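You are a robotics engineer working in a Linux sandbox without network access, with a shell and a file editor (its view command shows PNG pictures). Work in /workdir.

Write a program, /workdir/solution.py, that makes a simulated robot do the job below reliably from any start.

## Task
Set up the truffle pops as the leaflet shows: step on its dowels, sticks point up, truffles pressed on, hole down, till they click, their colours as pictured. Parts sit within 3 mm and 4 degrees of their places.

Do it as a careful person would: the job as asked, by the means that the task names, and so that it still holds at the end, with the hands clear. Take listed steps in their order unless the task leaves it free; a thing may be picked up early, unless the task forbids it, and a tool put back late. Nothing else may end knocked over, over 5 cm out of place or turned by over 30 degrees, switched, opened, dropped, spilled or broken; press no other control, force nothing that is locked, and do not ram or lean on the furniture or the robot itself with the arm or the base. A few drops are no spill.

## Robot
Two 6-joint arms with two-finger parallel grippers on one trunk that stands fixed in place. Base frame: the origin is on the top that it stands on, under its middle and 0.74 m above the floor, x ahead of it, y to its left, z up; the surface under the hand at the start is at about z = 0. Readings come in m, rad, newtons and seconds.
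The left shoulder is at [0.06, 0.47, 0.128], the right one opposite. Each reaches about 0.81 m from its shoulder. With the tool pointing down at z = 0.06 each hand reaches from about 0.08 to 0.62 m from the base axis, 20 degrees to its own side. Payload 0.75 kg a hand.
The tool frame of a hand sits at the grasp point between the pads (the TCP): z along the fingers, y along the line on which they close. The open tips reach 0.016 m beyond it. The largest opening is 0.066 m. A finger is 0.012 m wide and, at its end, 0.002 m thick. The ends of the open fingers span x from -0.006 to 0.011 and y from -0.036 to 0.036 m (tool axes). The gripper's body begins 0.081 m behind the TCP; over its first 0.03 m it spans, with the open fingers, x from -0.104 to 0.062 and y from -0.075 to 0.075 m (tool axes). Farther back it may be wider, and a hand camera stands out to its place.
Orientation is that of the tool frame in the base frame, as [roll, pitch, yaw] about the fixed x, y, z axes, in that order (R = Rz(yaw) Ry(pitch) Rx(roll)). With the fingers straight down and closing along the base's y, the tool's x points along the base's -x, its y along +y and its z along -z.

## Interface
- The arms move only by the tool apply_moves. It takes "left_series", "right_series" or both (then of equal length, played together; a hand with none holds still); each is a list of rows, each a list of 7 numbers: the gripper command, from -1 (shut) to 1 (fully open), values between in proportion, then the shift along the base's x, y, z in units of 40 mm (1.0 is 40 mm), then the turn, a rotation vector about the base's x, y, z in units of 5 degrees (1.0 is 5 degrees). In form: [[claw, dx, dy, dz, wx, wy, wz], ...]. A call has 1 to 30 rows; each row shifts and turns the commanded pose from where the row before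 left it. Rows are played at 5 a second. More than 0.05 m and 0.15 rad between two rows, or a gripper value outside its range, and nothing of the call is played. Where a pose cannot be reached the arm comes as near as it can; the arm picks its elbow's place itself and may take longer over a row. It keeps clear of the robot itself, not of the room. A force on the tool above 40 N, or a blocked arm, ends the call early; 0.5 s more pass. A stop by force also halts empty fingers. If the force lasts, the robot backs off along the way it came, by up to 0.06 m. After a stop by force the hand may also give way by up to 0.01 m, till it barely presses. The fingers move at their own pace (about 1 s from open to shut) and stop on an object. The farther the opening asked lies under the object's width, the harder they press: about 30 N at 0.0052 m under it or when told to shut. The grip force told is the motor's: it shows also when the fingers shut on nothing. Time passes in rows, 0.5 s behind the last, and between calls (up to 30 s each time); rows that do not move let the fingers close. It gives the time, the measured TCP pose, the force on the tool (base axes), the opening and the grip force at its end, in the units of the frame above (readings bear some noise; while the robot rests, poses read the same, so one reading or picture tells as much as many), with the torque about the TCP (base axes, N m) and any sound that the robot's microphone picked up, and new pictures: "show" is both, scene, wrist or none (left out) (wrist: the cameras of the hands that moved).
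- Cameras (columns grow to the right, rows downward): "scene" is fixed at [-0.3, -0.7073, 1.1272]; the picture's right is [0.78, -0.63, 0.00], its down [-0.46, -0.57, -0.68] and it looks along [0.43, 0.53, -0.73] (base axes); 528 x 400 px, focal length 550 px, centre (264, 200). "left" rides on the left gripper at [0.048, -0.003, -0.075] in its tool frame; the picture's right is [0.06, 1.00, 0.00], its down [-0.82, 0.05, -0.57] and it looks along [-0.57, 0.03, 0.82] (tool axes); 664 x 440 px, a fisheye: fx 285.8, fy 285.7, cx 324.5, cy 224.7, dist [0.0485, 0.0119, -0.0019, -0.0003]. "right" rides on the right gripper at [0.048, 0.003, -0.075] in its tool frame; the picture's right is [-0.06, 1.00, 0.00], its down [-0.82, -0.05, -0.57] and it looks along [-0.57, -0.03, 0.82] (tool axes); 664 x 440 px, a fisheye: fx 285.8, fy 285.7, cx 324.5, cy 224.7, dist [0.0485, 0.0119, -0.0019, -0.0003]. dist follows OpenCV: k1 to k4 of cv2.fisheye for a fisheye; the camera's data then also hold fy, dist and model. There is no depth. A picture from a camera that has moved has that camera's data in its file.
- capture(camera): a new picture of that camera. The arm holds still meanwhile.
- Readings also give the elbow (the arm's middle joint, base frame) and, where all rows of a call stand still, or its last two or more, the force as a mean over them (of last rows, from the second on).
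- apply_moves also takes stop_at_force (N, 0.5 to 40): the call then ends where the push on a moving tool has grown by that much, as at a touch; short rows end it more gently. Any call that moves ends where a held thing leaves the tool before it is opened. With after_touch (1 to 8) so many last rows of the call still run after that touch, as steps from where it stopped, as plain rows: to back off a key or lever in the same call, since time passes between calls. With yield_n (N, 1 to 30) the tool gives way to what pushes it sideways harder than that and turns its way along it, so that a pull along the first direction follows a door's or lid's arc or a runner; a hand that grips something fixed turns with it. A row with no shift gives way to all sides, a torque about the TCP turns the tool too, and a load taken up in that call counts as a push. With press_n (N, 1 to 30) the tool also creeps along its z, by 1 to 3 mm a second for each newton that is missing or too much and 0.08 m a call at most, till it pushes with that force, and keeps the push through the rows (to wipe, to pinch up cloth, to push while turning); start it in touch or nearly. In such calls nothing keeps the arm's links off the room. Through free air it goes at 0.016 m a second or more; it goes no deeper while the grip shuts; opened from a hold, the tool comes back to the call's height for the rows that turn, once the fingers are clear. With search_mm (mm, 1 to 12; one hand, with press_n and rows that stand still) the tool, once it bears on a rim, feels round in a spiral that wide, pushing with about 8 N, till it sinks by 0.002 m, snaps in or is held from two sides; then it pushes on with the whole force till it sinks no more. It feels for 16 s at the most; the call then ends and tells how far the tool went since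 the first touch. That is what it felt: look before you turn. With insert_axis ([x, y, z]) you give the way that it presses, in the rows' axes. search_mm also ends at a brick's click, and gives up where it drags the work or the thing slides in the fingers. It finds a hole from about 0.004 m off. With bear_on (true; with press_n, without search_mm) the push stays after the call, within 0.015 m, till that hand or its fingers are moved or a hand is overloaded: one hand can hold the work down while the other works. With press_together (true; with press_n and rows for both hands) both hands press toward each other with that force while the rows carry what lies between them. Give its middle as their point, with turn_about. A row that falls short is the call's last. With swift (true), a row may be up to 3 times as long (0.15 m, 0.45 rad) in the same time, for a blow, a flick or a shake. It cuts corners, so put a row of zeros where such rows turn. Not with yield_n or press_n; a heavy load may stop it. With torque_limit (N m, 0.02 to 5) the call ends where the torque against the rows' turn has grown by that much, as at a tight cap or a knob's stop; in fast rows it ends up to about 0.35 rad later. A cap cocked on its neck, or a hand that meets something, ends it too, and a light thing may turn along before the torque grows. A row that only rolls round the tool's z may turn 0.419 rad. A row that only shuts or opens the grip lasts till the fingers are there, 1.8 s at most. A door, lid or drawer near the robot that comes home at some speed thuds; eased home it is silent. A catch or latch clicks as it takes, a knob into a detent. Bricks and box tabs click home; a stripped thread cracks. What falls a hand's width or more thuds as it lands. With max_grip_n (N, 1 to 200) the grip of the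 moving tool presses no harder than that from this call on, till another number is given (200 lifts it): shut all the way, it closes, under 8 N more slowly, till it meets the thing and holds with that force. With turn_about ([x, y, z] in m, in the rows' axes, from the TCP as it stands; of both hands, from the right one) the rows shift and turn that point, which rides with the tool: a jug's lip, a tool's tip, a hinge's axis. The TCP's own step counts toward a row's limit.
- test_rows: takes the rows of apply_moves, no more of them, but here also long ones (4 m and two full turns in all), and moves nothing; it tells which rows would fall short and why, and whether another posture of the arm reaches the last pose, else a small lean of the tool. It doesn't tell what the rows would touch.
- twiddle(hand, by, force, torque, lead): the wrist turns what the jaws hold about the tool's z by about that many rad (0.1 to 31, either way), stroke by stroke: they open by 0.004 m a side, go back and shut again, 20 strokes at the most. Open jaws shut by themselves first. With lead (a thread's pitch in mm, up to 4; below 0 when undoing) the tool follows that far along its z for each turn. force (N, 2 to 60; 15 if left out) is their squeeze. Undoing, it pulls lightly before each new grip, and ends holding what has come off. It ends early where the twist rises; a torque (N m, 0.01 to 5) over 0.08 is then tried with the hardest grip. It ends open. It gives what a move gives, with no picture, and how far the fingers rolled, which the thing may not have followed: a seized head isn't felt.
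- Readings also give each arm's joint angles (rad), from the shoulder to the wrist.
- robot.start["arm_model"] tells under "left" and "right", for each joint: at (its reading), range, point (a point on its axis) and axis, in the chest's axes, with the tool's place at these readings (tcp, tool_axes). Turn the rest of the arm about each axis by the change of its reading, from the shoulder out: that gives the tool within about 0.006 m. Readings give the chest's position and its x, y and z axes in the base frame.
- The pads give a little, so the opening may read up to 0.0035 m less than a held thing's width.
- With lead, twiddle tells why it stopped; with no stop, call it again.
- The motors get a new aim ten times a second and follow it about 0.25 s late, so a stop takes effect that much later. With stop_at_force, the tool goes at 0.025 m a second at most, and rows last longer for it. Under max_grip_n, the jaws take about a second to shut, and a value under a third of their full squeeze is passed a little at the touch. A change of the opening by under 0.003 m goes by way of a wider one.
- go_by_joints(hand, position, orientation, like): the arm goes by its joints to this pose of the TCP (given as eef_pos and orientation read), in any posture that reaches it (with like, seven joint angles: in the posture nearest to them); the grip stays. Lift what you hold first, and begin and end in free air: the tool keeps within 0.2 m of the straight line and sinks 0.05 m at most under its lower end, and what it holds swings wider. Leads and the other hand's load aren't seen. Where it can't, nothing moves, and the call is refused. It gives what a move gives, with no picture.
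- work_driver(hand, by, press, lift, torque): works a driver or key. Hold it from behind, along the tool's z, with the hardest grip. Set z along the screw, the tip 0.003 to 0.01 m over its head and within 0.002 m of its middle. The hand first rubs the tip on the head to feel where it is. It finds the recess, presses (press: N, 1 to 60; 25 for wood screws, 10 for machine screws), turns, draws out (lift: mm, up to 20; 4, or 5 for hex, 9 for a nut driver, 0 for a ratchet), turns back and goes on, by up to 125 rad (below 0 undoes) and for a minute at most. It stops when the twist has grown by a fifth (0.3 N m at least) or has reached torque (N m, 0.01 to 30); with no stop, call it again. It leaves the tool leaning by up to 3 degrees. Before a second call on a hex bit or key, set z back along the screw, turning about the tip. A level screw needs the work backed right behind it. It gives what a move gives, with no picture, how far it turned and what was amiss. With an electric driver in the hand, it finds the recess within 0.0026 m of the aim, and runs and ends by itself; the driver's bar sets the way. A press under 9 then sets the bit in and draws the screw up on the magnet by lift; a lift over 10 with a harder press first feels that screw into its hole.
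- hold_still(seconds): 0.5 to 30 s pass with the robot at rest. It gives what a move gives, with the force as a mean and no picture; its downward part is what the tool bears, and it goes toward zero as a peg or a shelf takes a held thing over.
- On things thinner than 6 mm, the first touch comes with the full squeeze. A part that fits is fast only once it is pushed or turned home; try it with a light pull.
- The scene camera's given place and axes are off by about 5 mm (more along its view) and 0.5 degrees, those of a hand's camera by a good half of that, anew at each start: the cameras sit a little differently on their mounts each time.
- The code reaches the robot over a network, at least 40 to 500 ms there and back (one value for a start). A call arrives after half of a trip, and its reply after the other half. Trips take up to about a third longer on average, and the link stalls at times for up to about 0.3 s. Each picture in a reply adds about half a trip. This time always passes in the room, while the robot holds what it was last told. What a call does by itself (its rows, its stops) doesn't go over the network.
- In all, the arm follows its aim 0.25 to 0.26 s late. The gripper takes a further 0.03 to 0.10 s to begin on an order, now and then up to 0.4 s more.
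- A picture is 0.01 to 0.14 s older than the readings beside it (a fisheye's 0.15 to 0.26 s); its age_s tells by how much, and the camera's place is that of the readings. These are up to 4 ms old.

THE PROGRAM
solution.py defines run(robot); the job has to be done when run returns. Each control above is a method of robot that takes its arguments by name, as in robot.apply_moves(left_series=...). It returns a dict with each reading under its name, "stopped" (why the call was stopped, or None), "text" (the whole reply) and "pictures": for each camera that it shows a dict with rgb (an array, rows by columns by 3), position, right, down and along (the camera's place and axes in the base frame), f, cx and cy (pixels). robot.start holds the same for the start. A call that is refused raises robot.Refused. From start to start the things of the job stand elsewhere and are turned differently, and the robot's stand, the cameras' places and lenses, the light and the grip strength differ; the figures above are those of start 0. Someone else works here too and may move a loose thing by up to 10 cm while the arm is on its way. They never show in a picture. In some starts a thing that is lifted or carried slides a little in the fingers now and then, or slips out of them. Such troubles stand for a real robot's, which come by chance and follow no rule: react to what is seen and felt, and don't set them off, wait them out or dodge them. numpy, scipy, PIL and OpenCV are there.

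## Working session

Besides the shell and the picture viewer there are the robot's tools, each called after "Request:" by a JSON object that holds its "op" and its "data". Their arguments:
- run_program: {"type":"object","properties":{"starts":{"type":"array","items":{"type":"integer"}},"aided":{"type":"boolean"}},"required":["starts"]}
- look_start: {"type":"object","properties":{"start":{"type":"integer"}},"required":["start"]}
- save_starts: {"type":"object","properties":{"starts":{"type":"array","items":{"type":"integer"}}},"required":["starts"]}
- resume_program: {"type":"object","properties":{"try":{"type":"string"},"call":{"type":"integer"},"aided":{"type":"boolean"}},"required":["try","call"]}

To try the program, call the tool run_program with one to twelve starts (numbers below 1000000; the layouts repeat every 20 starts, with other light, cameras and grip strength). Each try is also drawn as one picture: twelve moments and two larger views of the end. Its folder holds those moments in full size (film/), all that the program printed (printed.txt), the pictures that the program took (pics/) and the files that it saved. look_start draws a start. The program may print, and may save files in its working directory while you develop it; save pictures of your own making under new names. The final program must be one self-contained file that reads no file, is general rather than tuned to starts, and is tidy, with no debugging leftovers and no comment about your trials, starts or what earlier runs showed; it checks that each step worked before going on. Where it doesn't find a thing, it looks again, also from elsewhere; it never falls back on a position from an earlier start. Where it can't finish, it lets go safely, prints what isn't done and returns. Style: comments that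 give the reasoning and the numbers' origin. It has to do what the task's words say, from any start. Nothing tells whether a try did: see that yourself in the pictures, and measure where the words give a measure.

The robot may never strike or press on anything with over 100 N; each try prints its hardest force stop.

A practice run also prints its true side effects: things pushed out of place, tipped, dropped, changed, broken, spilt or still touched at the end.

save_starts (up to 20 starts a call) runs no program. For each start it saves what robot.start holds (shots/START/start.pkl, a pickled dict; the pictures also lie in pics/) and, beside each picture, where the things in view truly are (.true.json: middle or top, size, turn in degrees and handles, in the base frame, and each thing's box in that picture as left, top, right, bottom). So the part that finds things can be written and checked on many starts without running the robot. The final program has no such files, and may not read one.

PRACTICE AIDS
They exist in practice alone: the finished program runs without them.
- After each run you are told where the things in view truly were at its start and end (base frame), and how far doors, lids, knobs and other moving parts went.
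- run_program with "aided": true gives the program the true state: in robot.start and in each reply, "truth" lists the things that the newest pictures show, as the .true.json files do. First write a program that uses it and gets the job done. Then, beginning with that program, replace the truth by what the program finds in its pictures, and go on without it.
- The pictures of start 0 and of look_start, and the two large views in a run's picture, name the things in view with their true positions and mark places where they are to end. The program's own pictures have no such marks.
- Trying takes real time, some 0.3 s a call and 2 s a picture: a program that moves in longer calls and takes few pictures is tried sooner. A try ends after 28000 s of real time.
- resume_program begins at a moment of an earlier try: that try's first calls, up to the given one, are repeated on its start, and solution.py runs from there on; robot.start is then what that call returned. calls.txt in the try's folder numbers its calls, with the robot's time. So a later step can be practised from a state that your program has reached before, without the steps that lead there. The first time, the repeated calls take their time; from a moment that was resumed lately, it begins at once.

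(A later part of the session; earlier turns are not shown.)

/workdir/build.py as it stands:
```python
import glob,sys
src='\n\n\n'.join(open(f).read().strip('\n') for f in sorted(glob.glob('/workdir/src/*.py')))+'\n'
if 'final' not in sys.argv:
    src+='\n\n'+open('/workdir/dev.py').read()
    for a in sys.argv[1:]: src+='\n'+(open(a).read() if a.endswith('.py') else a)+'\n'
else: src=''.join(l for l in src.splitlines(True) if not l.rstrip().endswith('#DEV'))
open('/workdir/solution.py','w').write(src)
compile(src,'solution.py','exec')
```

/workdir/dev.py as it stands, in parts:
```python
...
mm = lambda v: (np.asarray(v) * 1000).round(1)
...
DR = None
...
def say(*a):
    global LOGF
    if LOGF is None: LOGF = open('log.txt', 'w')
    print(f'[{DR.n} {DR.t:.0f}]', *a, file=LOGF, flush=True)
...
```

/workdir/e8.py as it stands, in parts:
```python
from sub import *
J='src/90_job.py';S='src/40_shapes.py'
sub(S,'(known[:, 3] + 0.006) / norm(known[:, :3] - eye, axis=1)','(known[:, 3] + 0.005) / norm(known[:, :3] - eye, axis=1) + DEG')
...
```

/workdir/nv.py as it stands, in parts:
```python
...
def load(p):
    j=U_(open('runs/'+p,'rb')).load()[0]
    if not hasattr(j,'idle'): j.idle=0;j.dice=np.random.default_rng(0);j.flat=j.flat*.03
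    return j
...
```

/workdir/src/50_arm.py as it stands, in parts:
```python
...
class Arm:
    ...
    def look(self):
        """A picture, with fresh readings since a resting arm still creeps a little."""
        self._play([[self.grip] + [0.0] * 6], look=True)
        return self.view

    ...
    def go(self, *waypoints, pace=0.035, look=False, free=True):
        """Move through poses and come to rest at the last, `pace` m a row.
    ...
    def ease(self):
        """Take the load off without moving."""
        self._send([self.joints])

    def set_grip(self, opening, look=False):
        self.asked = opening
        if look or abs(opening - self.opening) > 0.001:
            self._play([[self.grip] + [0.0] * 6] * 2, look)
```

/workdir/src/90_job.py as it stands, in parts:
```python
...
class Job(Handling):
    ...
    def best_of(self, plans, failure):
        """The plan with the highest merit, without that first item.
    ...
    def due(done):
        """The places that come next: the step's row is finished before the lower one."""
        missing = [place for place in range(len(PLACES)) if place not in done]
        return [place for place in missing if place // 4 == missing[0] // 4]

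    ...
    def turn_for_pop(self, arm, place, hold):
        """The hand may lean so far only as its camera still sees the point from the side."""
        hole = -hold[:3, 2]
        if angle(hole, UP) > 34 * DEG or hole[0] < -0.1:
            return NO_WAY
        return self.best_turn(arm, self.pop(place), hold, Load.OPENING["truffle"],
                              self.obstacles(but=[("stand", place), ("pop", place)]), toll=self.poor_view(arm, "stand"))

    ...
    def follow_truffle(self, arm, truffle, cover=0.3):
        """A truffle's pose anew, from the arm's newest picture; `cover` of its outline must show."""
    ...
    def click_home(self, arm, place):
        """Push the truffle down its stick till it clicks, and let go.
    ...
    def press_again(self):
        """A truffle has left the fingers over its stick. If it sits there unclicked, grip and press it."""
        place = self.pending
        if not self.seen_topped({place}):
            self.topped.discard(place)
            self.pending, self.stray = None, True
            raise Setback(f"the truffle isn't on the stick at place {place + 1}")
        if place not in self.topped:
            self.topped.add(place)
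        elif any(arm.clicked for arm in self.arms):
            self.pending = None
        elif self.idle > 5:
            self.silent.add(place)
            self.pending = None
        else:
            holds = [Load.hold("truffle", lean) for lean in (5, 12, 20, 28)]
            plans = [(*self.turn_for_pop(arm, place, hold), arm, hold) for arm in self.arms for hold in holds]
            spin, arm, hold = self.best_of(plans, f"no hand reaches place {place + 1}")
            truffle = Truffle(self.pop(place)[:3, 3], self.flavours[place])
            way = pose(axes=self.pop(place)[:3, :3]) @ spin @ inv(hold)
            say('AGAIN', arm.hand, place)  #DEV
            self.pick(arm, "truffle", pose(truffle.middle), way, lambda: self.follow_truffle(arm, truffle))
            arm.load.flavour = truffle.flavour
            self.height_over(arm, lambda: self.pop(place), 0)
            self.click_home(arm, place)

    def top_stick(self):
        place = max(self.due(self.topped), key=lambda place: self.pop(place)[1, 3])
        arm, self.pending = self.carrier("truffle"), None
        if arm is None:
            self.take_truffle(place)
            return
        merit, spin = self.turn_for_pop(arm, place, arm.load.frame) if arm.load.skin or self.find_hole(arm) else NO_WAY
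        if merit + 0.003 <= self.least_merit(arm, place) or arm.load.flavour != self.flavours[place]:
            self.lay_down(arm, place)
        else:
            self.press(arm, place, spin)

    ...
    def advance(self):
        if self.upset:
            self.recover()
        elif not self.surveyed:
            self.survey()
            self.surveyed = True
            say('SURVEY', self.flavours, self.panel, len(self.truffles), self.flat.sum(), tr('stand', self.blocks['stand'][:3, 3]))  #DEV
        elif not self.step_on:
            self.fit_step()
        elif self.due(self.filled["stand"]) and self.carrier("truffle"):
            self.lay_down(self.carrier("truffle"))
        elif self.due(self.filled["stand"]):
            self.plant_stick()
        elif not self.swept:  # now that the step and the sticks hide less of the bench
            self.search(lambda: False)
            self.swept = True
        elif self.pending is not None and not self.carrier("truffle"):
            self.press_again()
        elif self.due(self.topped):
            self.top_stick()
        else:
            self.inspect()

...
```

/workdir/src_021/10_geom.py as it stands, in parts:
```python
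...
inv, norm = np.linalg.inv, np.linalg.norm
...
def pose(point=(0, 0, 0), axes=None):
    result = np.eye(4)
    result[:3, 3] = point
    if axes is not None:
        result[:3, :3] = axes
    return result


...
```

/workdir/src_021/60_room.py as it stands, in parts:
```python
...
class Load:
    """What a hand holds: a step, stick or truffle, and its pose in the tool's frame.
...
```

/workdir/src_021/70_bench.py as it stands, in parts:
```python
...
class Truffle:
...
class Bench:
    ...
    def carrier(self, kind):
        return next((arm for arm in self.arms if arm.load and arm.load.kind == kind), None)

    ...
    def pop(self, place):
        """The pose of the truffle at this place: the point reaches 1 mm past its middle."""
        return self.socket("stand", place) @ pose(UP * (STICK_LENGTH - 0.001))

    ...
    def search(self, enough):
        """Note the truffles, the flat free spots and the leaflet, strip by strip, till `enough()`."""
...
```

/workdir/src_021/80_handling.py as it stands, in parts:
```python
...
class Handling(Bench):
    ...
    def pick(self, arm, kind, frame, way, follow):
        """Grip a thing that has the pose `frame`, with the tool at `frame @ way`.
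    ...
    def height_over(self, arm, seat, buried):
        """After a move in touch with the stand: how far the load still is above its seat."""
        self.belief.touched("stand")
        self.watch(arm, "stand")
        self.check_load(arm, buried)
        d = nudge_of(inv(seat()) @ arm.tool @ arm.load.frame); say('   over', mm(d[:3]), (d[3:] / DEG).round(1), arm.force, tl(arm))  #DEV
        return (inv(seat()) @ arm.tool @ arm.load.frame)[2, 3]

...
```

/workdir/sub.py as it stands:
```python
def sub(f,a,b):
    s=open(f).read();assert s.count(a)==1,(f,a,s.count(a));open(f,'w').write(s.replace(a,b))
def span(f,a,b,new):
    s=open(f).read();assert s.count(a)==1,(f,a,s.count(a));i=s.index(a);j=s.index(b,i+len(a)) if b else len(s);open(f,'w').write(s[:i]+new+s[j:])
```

View /workdir/v/a.png

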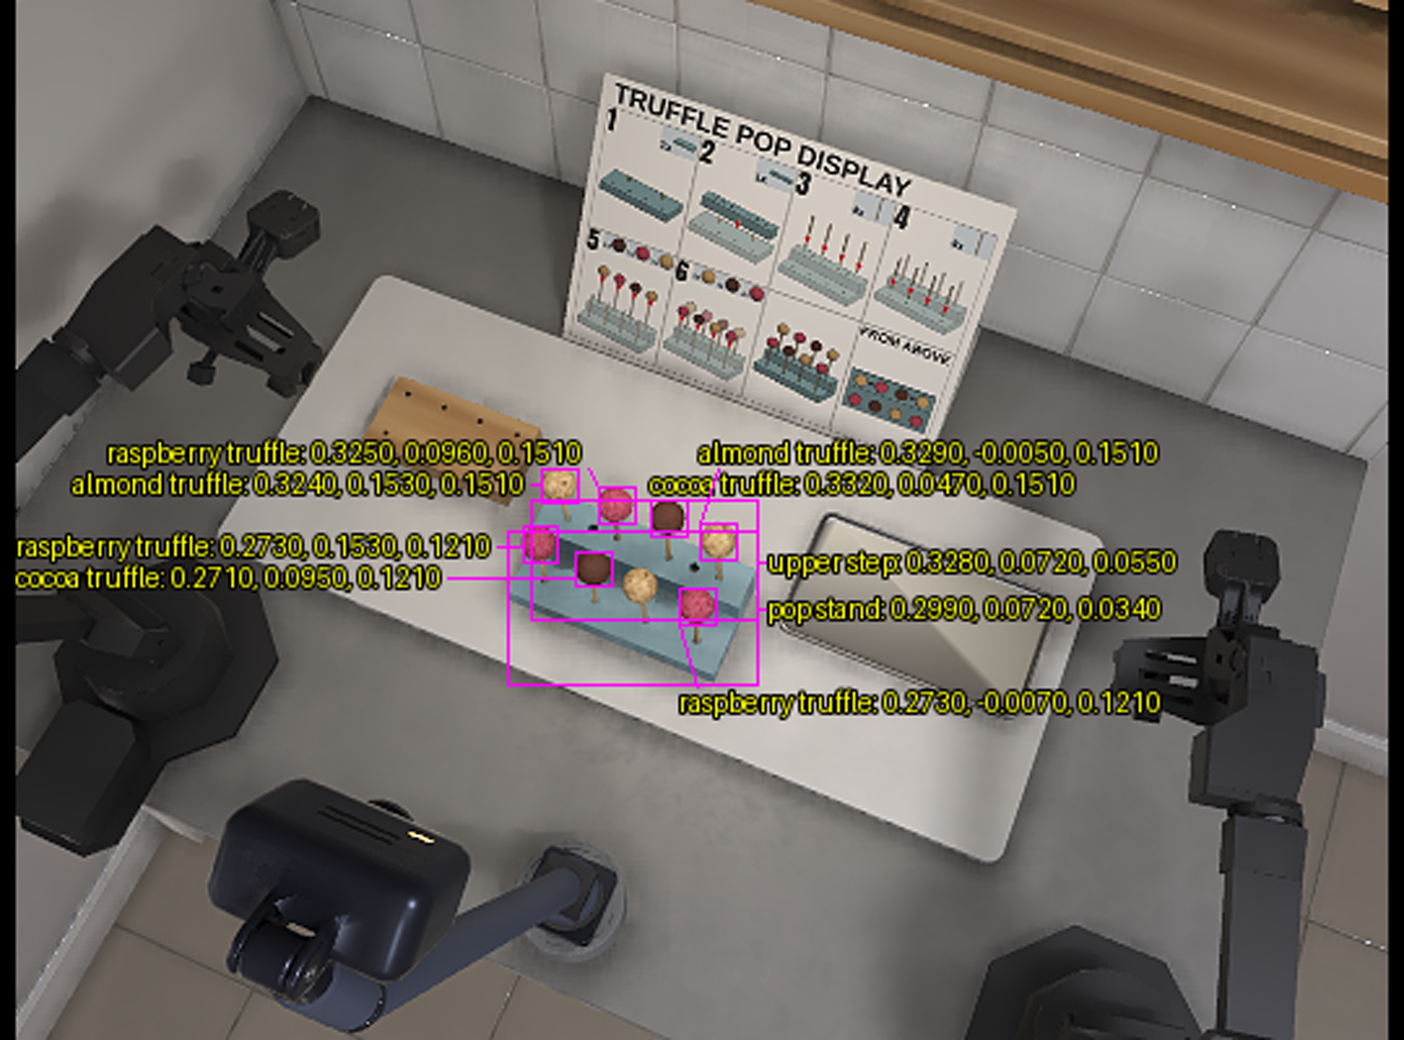

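```bash
cd /workdir && ls runs/021_start111; grep -h " POP " runs/01[5-9]*/log.txt | grep -o "tilt[0-9]*" | sort | uniq -c; echo; grep -h " point " runs/019*/log.txt | grep -o "tilt[0-9]*" | sort | uniq -c; for d in runs/019_*; do echo $d $(grep -h " POP " $d/log.txt | grep -o "tilt[0-9]*" | tr '\n' ' '); done
```

```text
calls.txt
ck
film
film.png
im
log.txt
notes.pkl
pics
printed.txt
solution.py
      1 tilt0
     12 tilt1
    101 tilt2
     30 tilt3
     12 tilt4
     20 tilt5
      9 tilt6

    117 tilt0
     23 tilt1
      7 tilt2
     11 tilt3
     12 tilt4
     25 tilt5
      1 tilt6
runs/019_start25 tilt3 tilt3 tilt2 tilt2
runs/019_start30 tilt3 tilt3 tilt3 tilt3 tilt3 tilt3
runs/019_start33 tilt4 tilt4 tilt4 tilt4 tilt4
runs/019_start34 tilt2 tilt2 tilt2 tilt2 tilt2
runs/019_start43 tilt2 tilt3 tilt2 tilt2 tilt2 tilt3 tilt1
runs/019_start46 tilt2 tilt1 tilt2 tilt2 tilt2 tilt2
runs/019_start49 tilt2 tilt2 tilt2 tilt2 tilt2 tilt1 tilt1
runs/019_start52 tilt6 tilt5 tilt6 tilt6 tilt6 tilt6
runs/019_start56 tilt2 tilt2 tilt2 tilt2 tilt2 tilt2
runs/019_start58 tilt2 tilt2 tilt1 tilt2 tilt2 tilt2
runs/019_start59 tilt2 tilt2 tilt2 tilt1 tilt2 tilt2 tilt2
runs/019_start62 tilt5 tilt5 tilt5 tilt5 tilt5 tilt3
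```

```bash
cd /workdir && python3 - <<'EOF'
import glob,re,collections
C=collections.Counter()
for f in sorted(glob.glob('runs/01[5-9]_*/log.txt')):
    last=None
    for l in open(f):
        if ' over ' in l: last=l
        if ' POP ' in l and 'tilt' in l and 'tilt' in last:
            a,b=(int(re.search(r'tilt(\d+)',x).group(1)) for x in (last,l))
            C[a,b]+=1
            if b<=1 or a==0: print(f[5:16],re.sub(' +',' ',last.strip())[:60],'t',a,'|',re.sub(' +',' ',l.strip())[10:])
print(sorted(C.items()))
EOF
```

```text
015_start23 [282 693] over [1.4 1.2 0.3] [ 0.2 -0.4 0.6] [-0.2 -2.7 8. ] t 2 | POP 4 TRUE d[ 3.2 -2. 0.1] z0.121 yaw9.0 tilt1
015_start24 [520 1406] over [0.6 0.6 0.2] [0.9 1.2 0.5] [1.8 1.2 6.3] TR t 1 |  POP 6 TRUE d[1.5 0.6 0. ] z0.121 yaw110.0 tilt1
015_start29 [557 1376] over [3.8 1.6 3.6] [-0.3 3.1 -0.2] [-0.7 0.1 8.3] t 4 |  POP 7 TRUE d[-7.5 1.4 2.2] z0.121 yaw69.0 tilt1
017_start20 [748 1815] over [1.6 1.9 1.2] [-0.9 -0.1 0.6] [-0.7 -2.6 9.  t 2 |  POP 7 TRUE d[3.8 0.2 2.1] z0.121 yaw-58.0 tilt1
017_start21 [256 732] over [-0.6 1.5 1.5] [ 0.1 -0.4 -0.1] [2.7 9.3 1.8] t 0 | POP 0 TRUE d[ 3.8 1.1 -1. ] z0.151 yaw159.0 tilt2
017_start21 [305 874] over [-1. -0. 1.1] [ 0.2 -0.3 0.1] [ 1.3 -7.1 10.6 t 0 | POP 1 TRUE d[ 2.7 -6.4 -0.9] z0.151 yaw43.0 tilt3
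017_start21 [430 1240] over [1. 1. 0.3] [ 0.6 -0.2 -0. ] [-0.8 -6. 4.4]  t 0 |  POP 4 TRUE d[-1.1 0.9 -1.8] z0.121 yaw46.0 tilt3
017_start25 [276 774] over [-0.6 2.1 1.6] [ 0.5 -0.1 0.2] [1.4 1.3 8.5]  t 0 | POP 0 TRUE d[-6.1 -1.3 0. ] z0.151 yaw165.0 tilt2
017_start28 [539 1304] over [ 4.1 -2.1 0.4] [ 0.6 -0.3 -0.1] [ 1.7 -1.8  t 5 |  POP 4 TRUE d[ 7.2 -2.1 0.6] z0.122 yaw-50.0 tilt0
017_start34 [222 540] over [0.7 1. 0.9] [ 0.1 -0.2 -0.2] [-1.7 -4. 4.3]  t 1 | POP 0 TRUE d[1.4 4.7 0.4] z0.151 yaw-111.0 tilt1
017_start37 [454 1181] over [0.8 0.8 0.1] [ 0.2 -0.2 0.1] [-0.7 -6.9 4.  t 0 |  POP 5 TRUE d[ 2.9 -1.7 -0.6] z0.121 yaw-49.0 tilt2
017_start38 [380 926] over [0.2 1.4 0.6] [ 0.2 -0. 0.5] [-0.2 -1.3 6.6]  t 0 | POP 7 TRUE d[5.2 4. 0.7] z0.121 yaw87.0 tilt1
019_start43 [257 666] over [1. 1.9 2.1] [-0.4 0.1 0. ] [0.8 2.6 5.4] TRU t 0 | POP 2 TRUE d[ 2.6 -2.7 0.2] z0.151 yaw-147.0 tilt3
019_start43 [578 1497] over [1.2 2.8 0.5] [-0.2 0. 0.7] [-0.6 -0.2 7. ]  t 1 |  POP 7 TRUE d[2.4 0.6 0.7] z0.121 yaw-126.0 tilt1
019_start46 [256 687] over [1.4 0.1 2.8] [ 0.1 -0.7 0.1] [ 0.8 2.6 10.6] t 0 | POP 1 TRUE d[0.6 2.1 0.4] z0.151 yaw-132.0 tilt1
019_start46 [302 814] over [ 1.3 -0.2 0.8] [-0.1 0.1 0.2] [-3.5 -5.9 4.  t 0 | POP 7 TRUE d[1. 1.6 0.3] z0.121 yaw84.0 tilt2
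019_start49 [434 1081] over [4.9 1.5 2.4] [-1.1 2.7 -0. ] [ 0. -1. 8.9]  t 4 |  POP 6 TRUE d[-8.4 -0.2 2.2] z0.121 yaw-6.0 tilt1
019_start49 [486 1217] over [ 7.8 -2.4 4.4] [1.1 3.9 0.8] [-1. 1.4 9.2]  t 4 |  POP 7 TRUE d[-9.5 -2.2 2.6] z0.121 yaw64.0 tilt1
019_start58 [234 544] over [-3.1 0.1 1.1] [ 0.1 -0.6 -0. ] [ 4. 10.4 4.1 t 0 | POP 0 TRUE d[4.6 5.7 0.1] z0.151 yaw29.0 tilt2
019_start58 [333 787] over [ 2.5 -0.8 -0.5] [-0.9 1.9 2.4] [1.8 5.6 7. ] t 1 | POP 4 TRUE d[ 4.3 3.4 -0.4] z0.121 yaw135.0 tilt1
019_start59 [306 727] over [-0.1 0. 1.1] [ 0.4 -0.4 0.2] [1.4 4.5 8.4] T t 1 | POP 4 TRUE d[ 1. -2.2 1. ] z0.121 yaw126.0 tilt1
019_start59 [329 783] over [1. 0.9 0.5] [-0.3 -0.4 -0.1] [ 0.5 -1.1 5.2] t 0 | POP 5 TRUE d[-4.2 -3.1 0.8] z0.121 yaw-159.0 tilt2
[((0, 1), 2), ((0, 2), 6), ((0, 3), 3), ((1, 1), 5), ((1, 2), 43), ((1, 3), 4), ((2, 1), 2), ((2, 2), 37), ((2, 3), 10), ((2, 4), 2), ((2, 5), 2), ((3, 2), 11), ((3, 3), 6), ((3, 4), 6), ((3, 5), 1), ((3, 6), 1), ((4, 1), 3), ((4, 2), 2), ((4, 3), 5), ((4, 4), 3), ((4, 5), 8), ((4, 6), 1), ((5, 0), 1), ((5, 2), 1), ((5, 3), 1), ((5, 4), 1), ((5, 5), 3), ((5, 6), 5), ((6, 5), 3), ((6, 6), 1), ((7, 3), 1), ((7, 5), 1), ((9, 5), 2), ((10, 6), 1)]
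```

```bash
cd /workdir && cat > x_up.py <<'EOF'
_lg = Handling.let_go
class Done(Exception): pass
def _l(job, arm):
    if arm.load.kind != 'truffle' or not arm.clicked: return _lg(job, arm)
    def T():
        p = job.pop(job.pending)[:3, 3]
        t = min([x for x in DR.truth if 'truffle' in x['name']], key=lambda x: norm(x['centre'] - p))
        s = min([x for x in DR.truth if 'pop stick' in x['name']], key=lambda x: norm((x['centre'] - p)[:2]))
        return np.array(t['centre']), np.array(s['centre']), s['tilt']
    nominal = np.array([.328, .153, .151])
    for k in range(7):
        arm.ease()
        for i in range(6):
            arm.look(); c, s, tilt = T(); d = (nominal - c) * [1, 1, 0]
            if norm(d) < .0005: break
            arm.go(pose(d) @ arm.tool, pace=.002, free=False)
        say('held', i, mm(c - nominal), mm(s - nominal), tilt)
        arm.set_grip(arm.opening + .008, look=True); c, s, tilt = T(); say('  open', mm(c - nominal), tilt)
        for _ in range(3):
            DR.hold_still(seconds=1.5); arm.look(); c, s, tilt = T(); say('  later', mm(c - nominal), tilt)
        arm.set_grip(Load.SQUEEZE['truffle'], look=True)
    global STOP
    STOP = lambda job: True
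    _lg(job, arm)
Handling.let_go = _l
EOF
python3 build.py "Arm.clicked=False;Job.pending=None" x_up.py "RESUME='021_start111/ck/196.pkl'"
```

```text
(no output)
```

Request:
{"op": "resume_program", "data": {"try": "021_start111", "call": 196, "aided": true}}

```text
start 111: the program ran to its end; ended at 707 s after 162 calls; force stops 0; side effects: none; picture: runs/024_start111/film.png
truly, at the start (base frame, m): pop stand middle [0.299, 0.072, 0.034], turned -90.0 degrees; upper step middle [0.439, 0.072, 0.029], turned -90.0 degrees; pop stick middle [0.359, 0.375, 0.07], turned -90.0 degrees; pop stick middle [0.359, 0.333, 0.07], turned -90.0 degrees; pop stick middle [0.359, 0.291, 0.07], turned -90.0 degrees; pop stick middle [0.359, 0.249, 0.07], turned -90.0 degrees; pop stick middle [0.409, 0.375, 0.07], turned -90.0 degrees; pop stick middle [0.409, 0.333, 0.07], turned -90.0 degrees; pop stick middle [0.409, 0.291, 0.07], turned -90.0 degrees; pop stick middle [0.409, 0.249, 0.07], turned -90.0 degrees; raspberry truffle middle [0.485, -0.222, 0.029], turned 96.0 degrees; cocoa truffle middle [0.486, -0.081, 0.029], turned -105.0 degrees; almond truffle middle [0.36, -0.225, 0.033], turned -134.0 degrees; raspberry truffle middle [0.493, 0.027, 0.029], turned -89.0 degrees; almond truffle middle [0.473, -0.34, 0.029], turned -96.0 degrees; raspberry truffle middle [0.214, 0.029, 0.029], turned 89.0 degrees
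truly, at the end (base frame, m): pop stand middle [0.299, 0.072, 0.034], turned -90.0 degrees; upper step middle [0.328, 0.072, 0.055], turned -90.0 degrees; pop stick middle [0.328, -0.008, 0.102], turned -135.0 degrees; pop stick middle [0.328, 0.045, 0.102], turned -109.0 degrees; pop stick middle [0.328, 0.1, 0.102], turned -60.0 degrees; pop stick middle [0.327, 0.154, 0.102], turned -118.0 degrees; pop stick middle [0.269, 0.153, 0.072], turned -90.0 degrees; pop stick middle [0.27, 0.099, 0.072], turned -60.0 degrees; pop stick middle [0.27, 0.045, 0.072], turned -89.0 degrees; pop stick middle [0.27, -0.009, 0.072], turned -89.0 degrees; raspberry truffle middle [0.485, -0.222, 0.029], turned 96.0 degrees; cocoa truffle middle [0.486, -0.081, 0.029], turned -105.0 degrees; almond truffle middle [0.326, 0.155, 0.151], turned -131.0 degrees; raspberry truffle middle [0.493, 0.027, 0.029], turned -89.0 degrees; almond truffle middle [0.473, -0.34, 0.029], turned -96.0 degrees; raspberry truffle middle [0.214, 0.029, 0.029], turned 89.0 degrees
Not done: place 2 has no truffle; place 3 has no truffle; place 4 has no truffle; place 5 has no truffle; place 6 has no truffle; place 7 has no truffle; place 8 has no truffle; the pops aren't checked.
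```

```bash
cd /workdir; grep "held\|open \|later" runs/024_start111/log.txt
```

```text
[250 568] held 3 [0. 0. 1.] [  0.   0. -49.] 1
[251 570]   open [ 2. -2.  0.] 3
[253 572]   later [ 2. -2.  0.] 3
[255 576]   later [ 2. -2.  0.] 3
[257 578]   later [ 2. -2.  0.] 3
[270 592] held 5 [0. 0. 1.] [  0.   0. -49.] 1
[271 594]   open [ 1. -2.  0.] 2
[273 597]   later [ 1. -2.  0.] 2
[275 600]   later [ 1. -2.  0.] 2
[277 603]   later [ 1. -2.  0.] 2
[282 608] held 1 [0. 0. 0.] [  0.   0. -49.] 1
[283 609]   open [ 1. -3.  0.] 2
[285 612]   later [ 1. -3.  0.] 2
[287 615]   later [ 1. -3.  0.] 2
[289 618]   later [ 1. -3.  0.] 2
[294 624] held 1 [0. 0. 1.] [  0.   0. -49.] 1
[295 625]   open [ 0. -3.  0.] 2
[297 628]   later [ 0. -3.  0.] 2
[299 631]   later [ 0. -3.  0.] 2
[301 634]   later [ 0. -3.  0.] 2
[310 644] held 3 [0. 0. 1.] [  0.   0. -49.] 1
[311 645]   open [-2. -3.  1.] 2
[313 648]   later [-1. -3.  0.] 2
[315 651]   later [-1. -3.  0.] 2
[317 654]   later [-1. -3.  0.] 2
[324 661] held 2 [0. 0. 1.] [ -1.   0. -49.] 1
[325 663]   open [ 2. -1.  0.] 2
[327 666]   later [ 2. -1.  0.] 2
[329 668]   later [ 2. -1.  0.] 2
[331 672]   later [ 2. -1.  0.] 2
[344 685] held 5 [0. 0. 1.] [ -1.   0. -49.] 1
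[345 687]   open [ 3. -2.  0.] 3
[347 690]   later [ 3. -2.  0.] 3
[349 692]   later [ 3. -2.  0.] 3
[351 696]   later [ 3. -2.  0.] 3
```

```bash
cd /workdir && cat > e.py <<'EOF'
from sub import *
f='src/90_job.py'
span(f,'''        if place not in self.topped:
            self.topped.add(place)
''','    def top_stick(self):','''        hopeless = place in self.topped and self.idle > 5
        self.topped.add(place)
        if any(arm.clicked for arm in self.arms):
            self.pending = None
        elif hopeless:
            self.silent.add(place)
            self.pending = None
        else:
            holds = [Load.hold("truffle", lean) for lean in (5, 12, 20, 28)]
            plans = [(*self.turn_for_pop(arm, place, hold), arm, hold) for arm in self.arms for hold in holds]
            spin, arm, hold = self.best_of(plans, f"no hand reaches place {place + 1}")
            truffle = Truffle(self.pop(place)[:3, 3], self.flavours[place])
            way = pose(axes=self.pop(place)[:3, :3]) @ spin @ inv(hold)
            say('AGAIN', arm.hand, place)  #DEV
            self.pick(arm, "truffle", pose(truffle.middle), way, lambda: self.follow_truffle(arm, truffle))
            arm.load.flavour = truffle.flavour
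            self.height_over(arm, lambda: self.pop(place), 0)
            self.click_home(arm, place)

''')
sub(f,'''    def top_stick(self):
        place = max(self.due(self.topped), key=lambda place: self.pop(place)[1, 3])
        arm, self.pending = self.carrier("truffle"), None
''','''    def top_stick(self):
        self.topped.discard(self.pending)  # if a place is still pending, its truffle is back in the hand
        arm, self.pending = self.carrier("truffle"), None
        place = max(self.due(self.topped), key=lambda place: self.pop(place)[1, 3])
''')
sub(f,'''        elif self.due(self.topped):
            self.top_stick()''','''        elif self.due(self.topped) or self.pending is not None:
            self.top_stick()''')
EOF
python3 e.py
python3 build.py && cp -r src src_025 && python3 -c "import solution"
```

```text
(no output)
```

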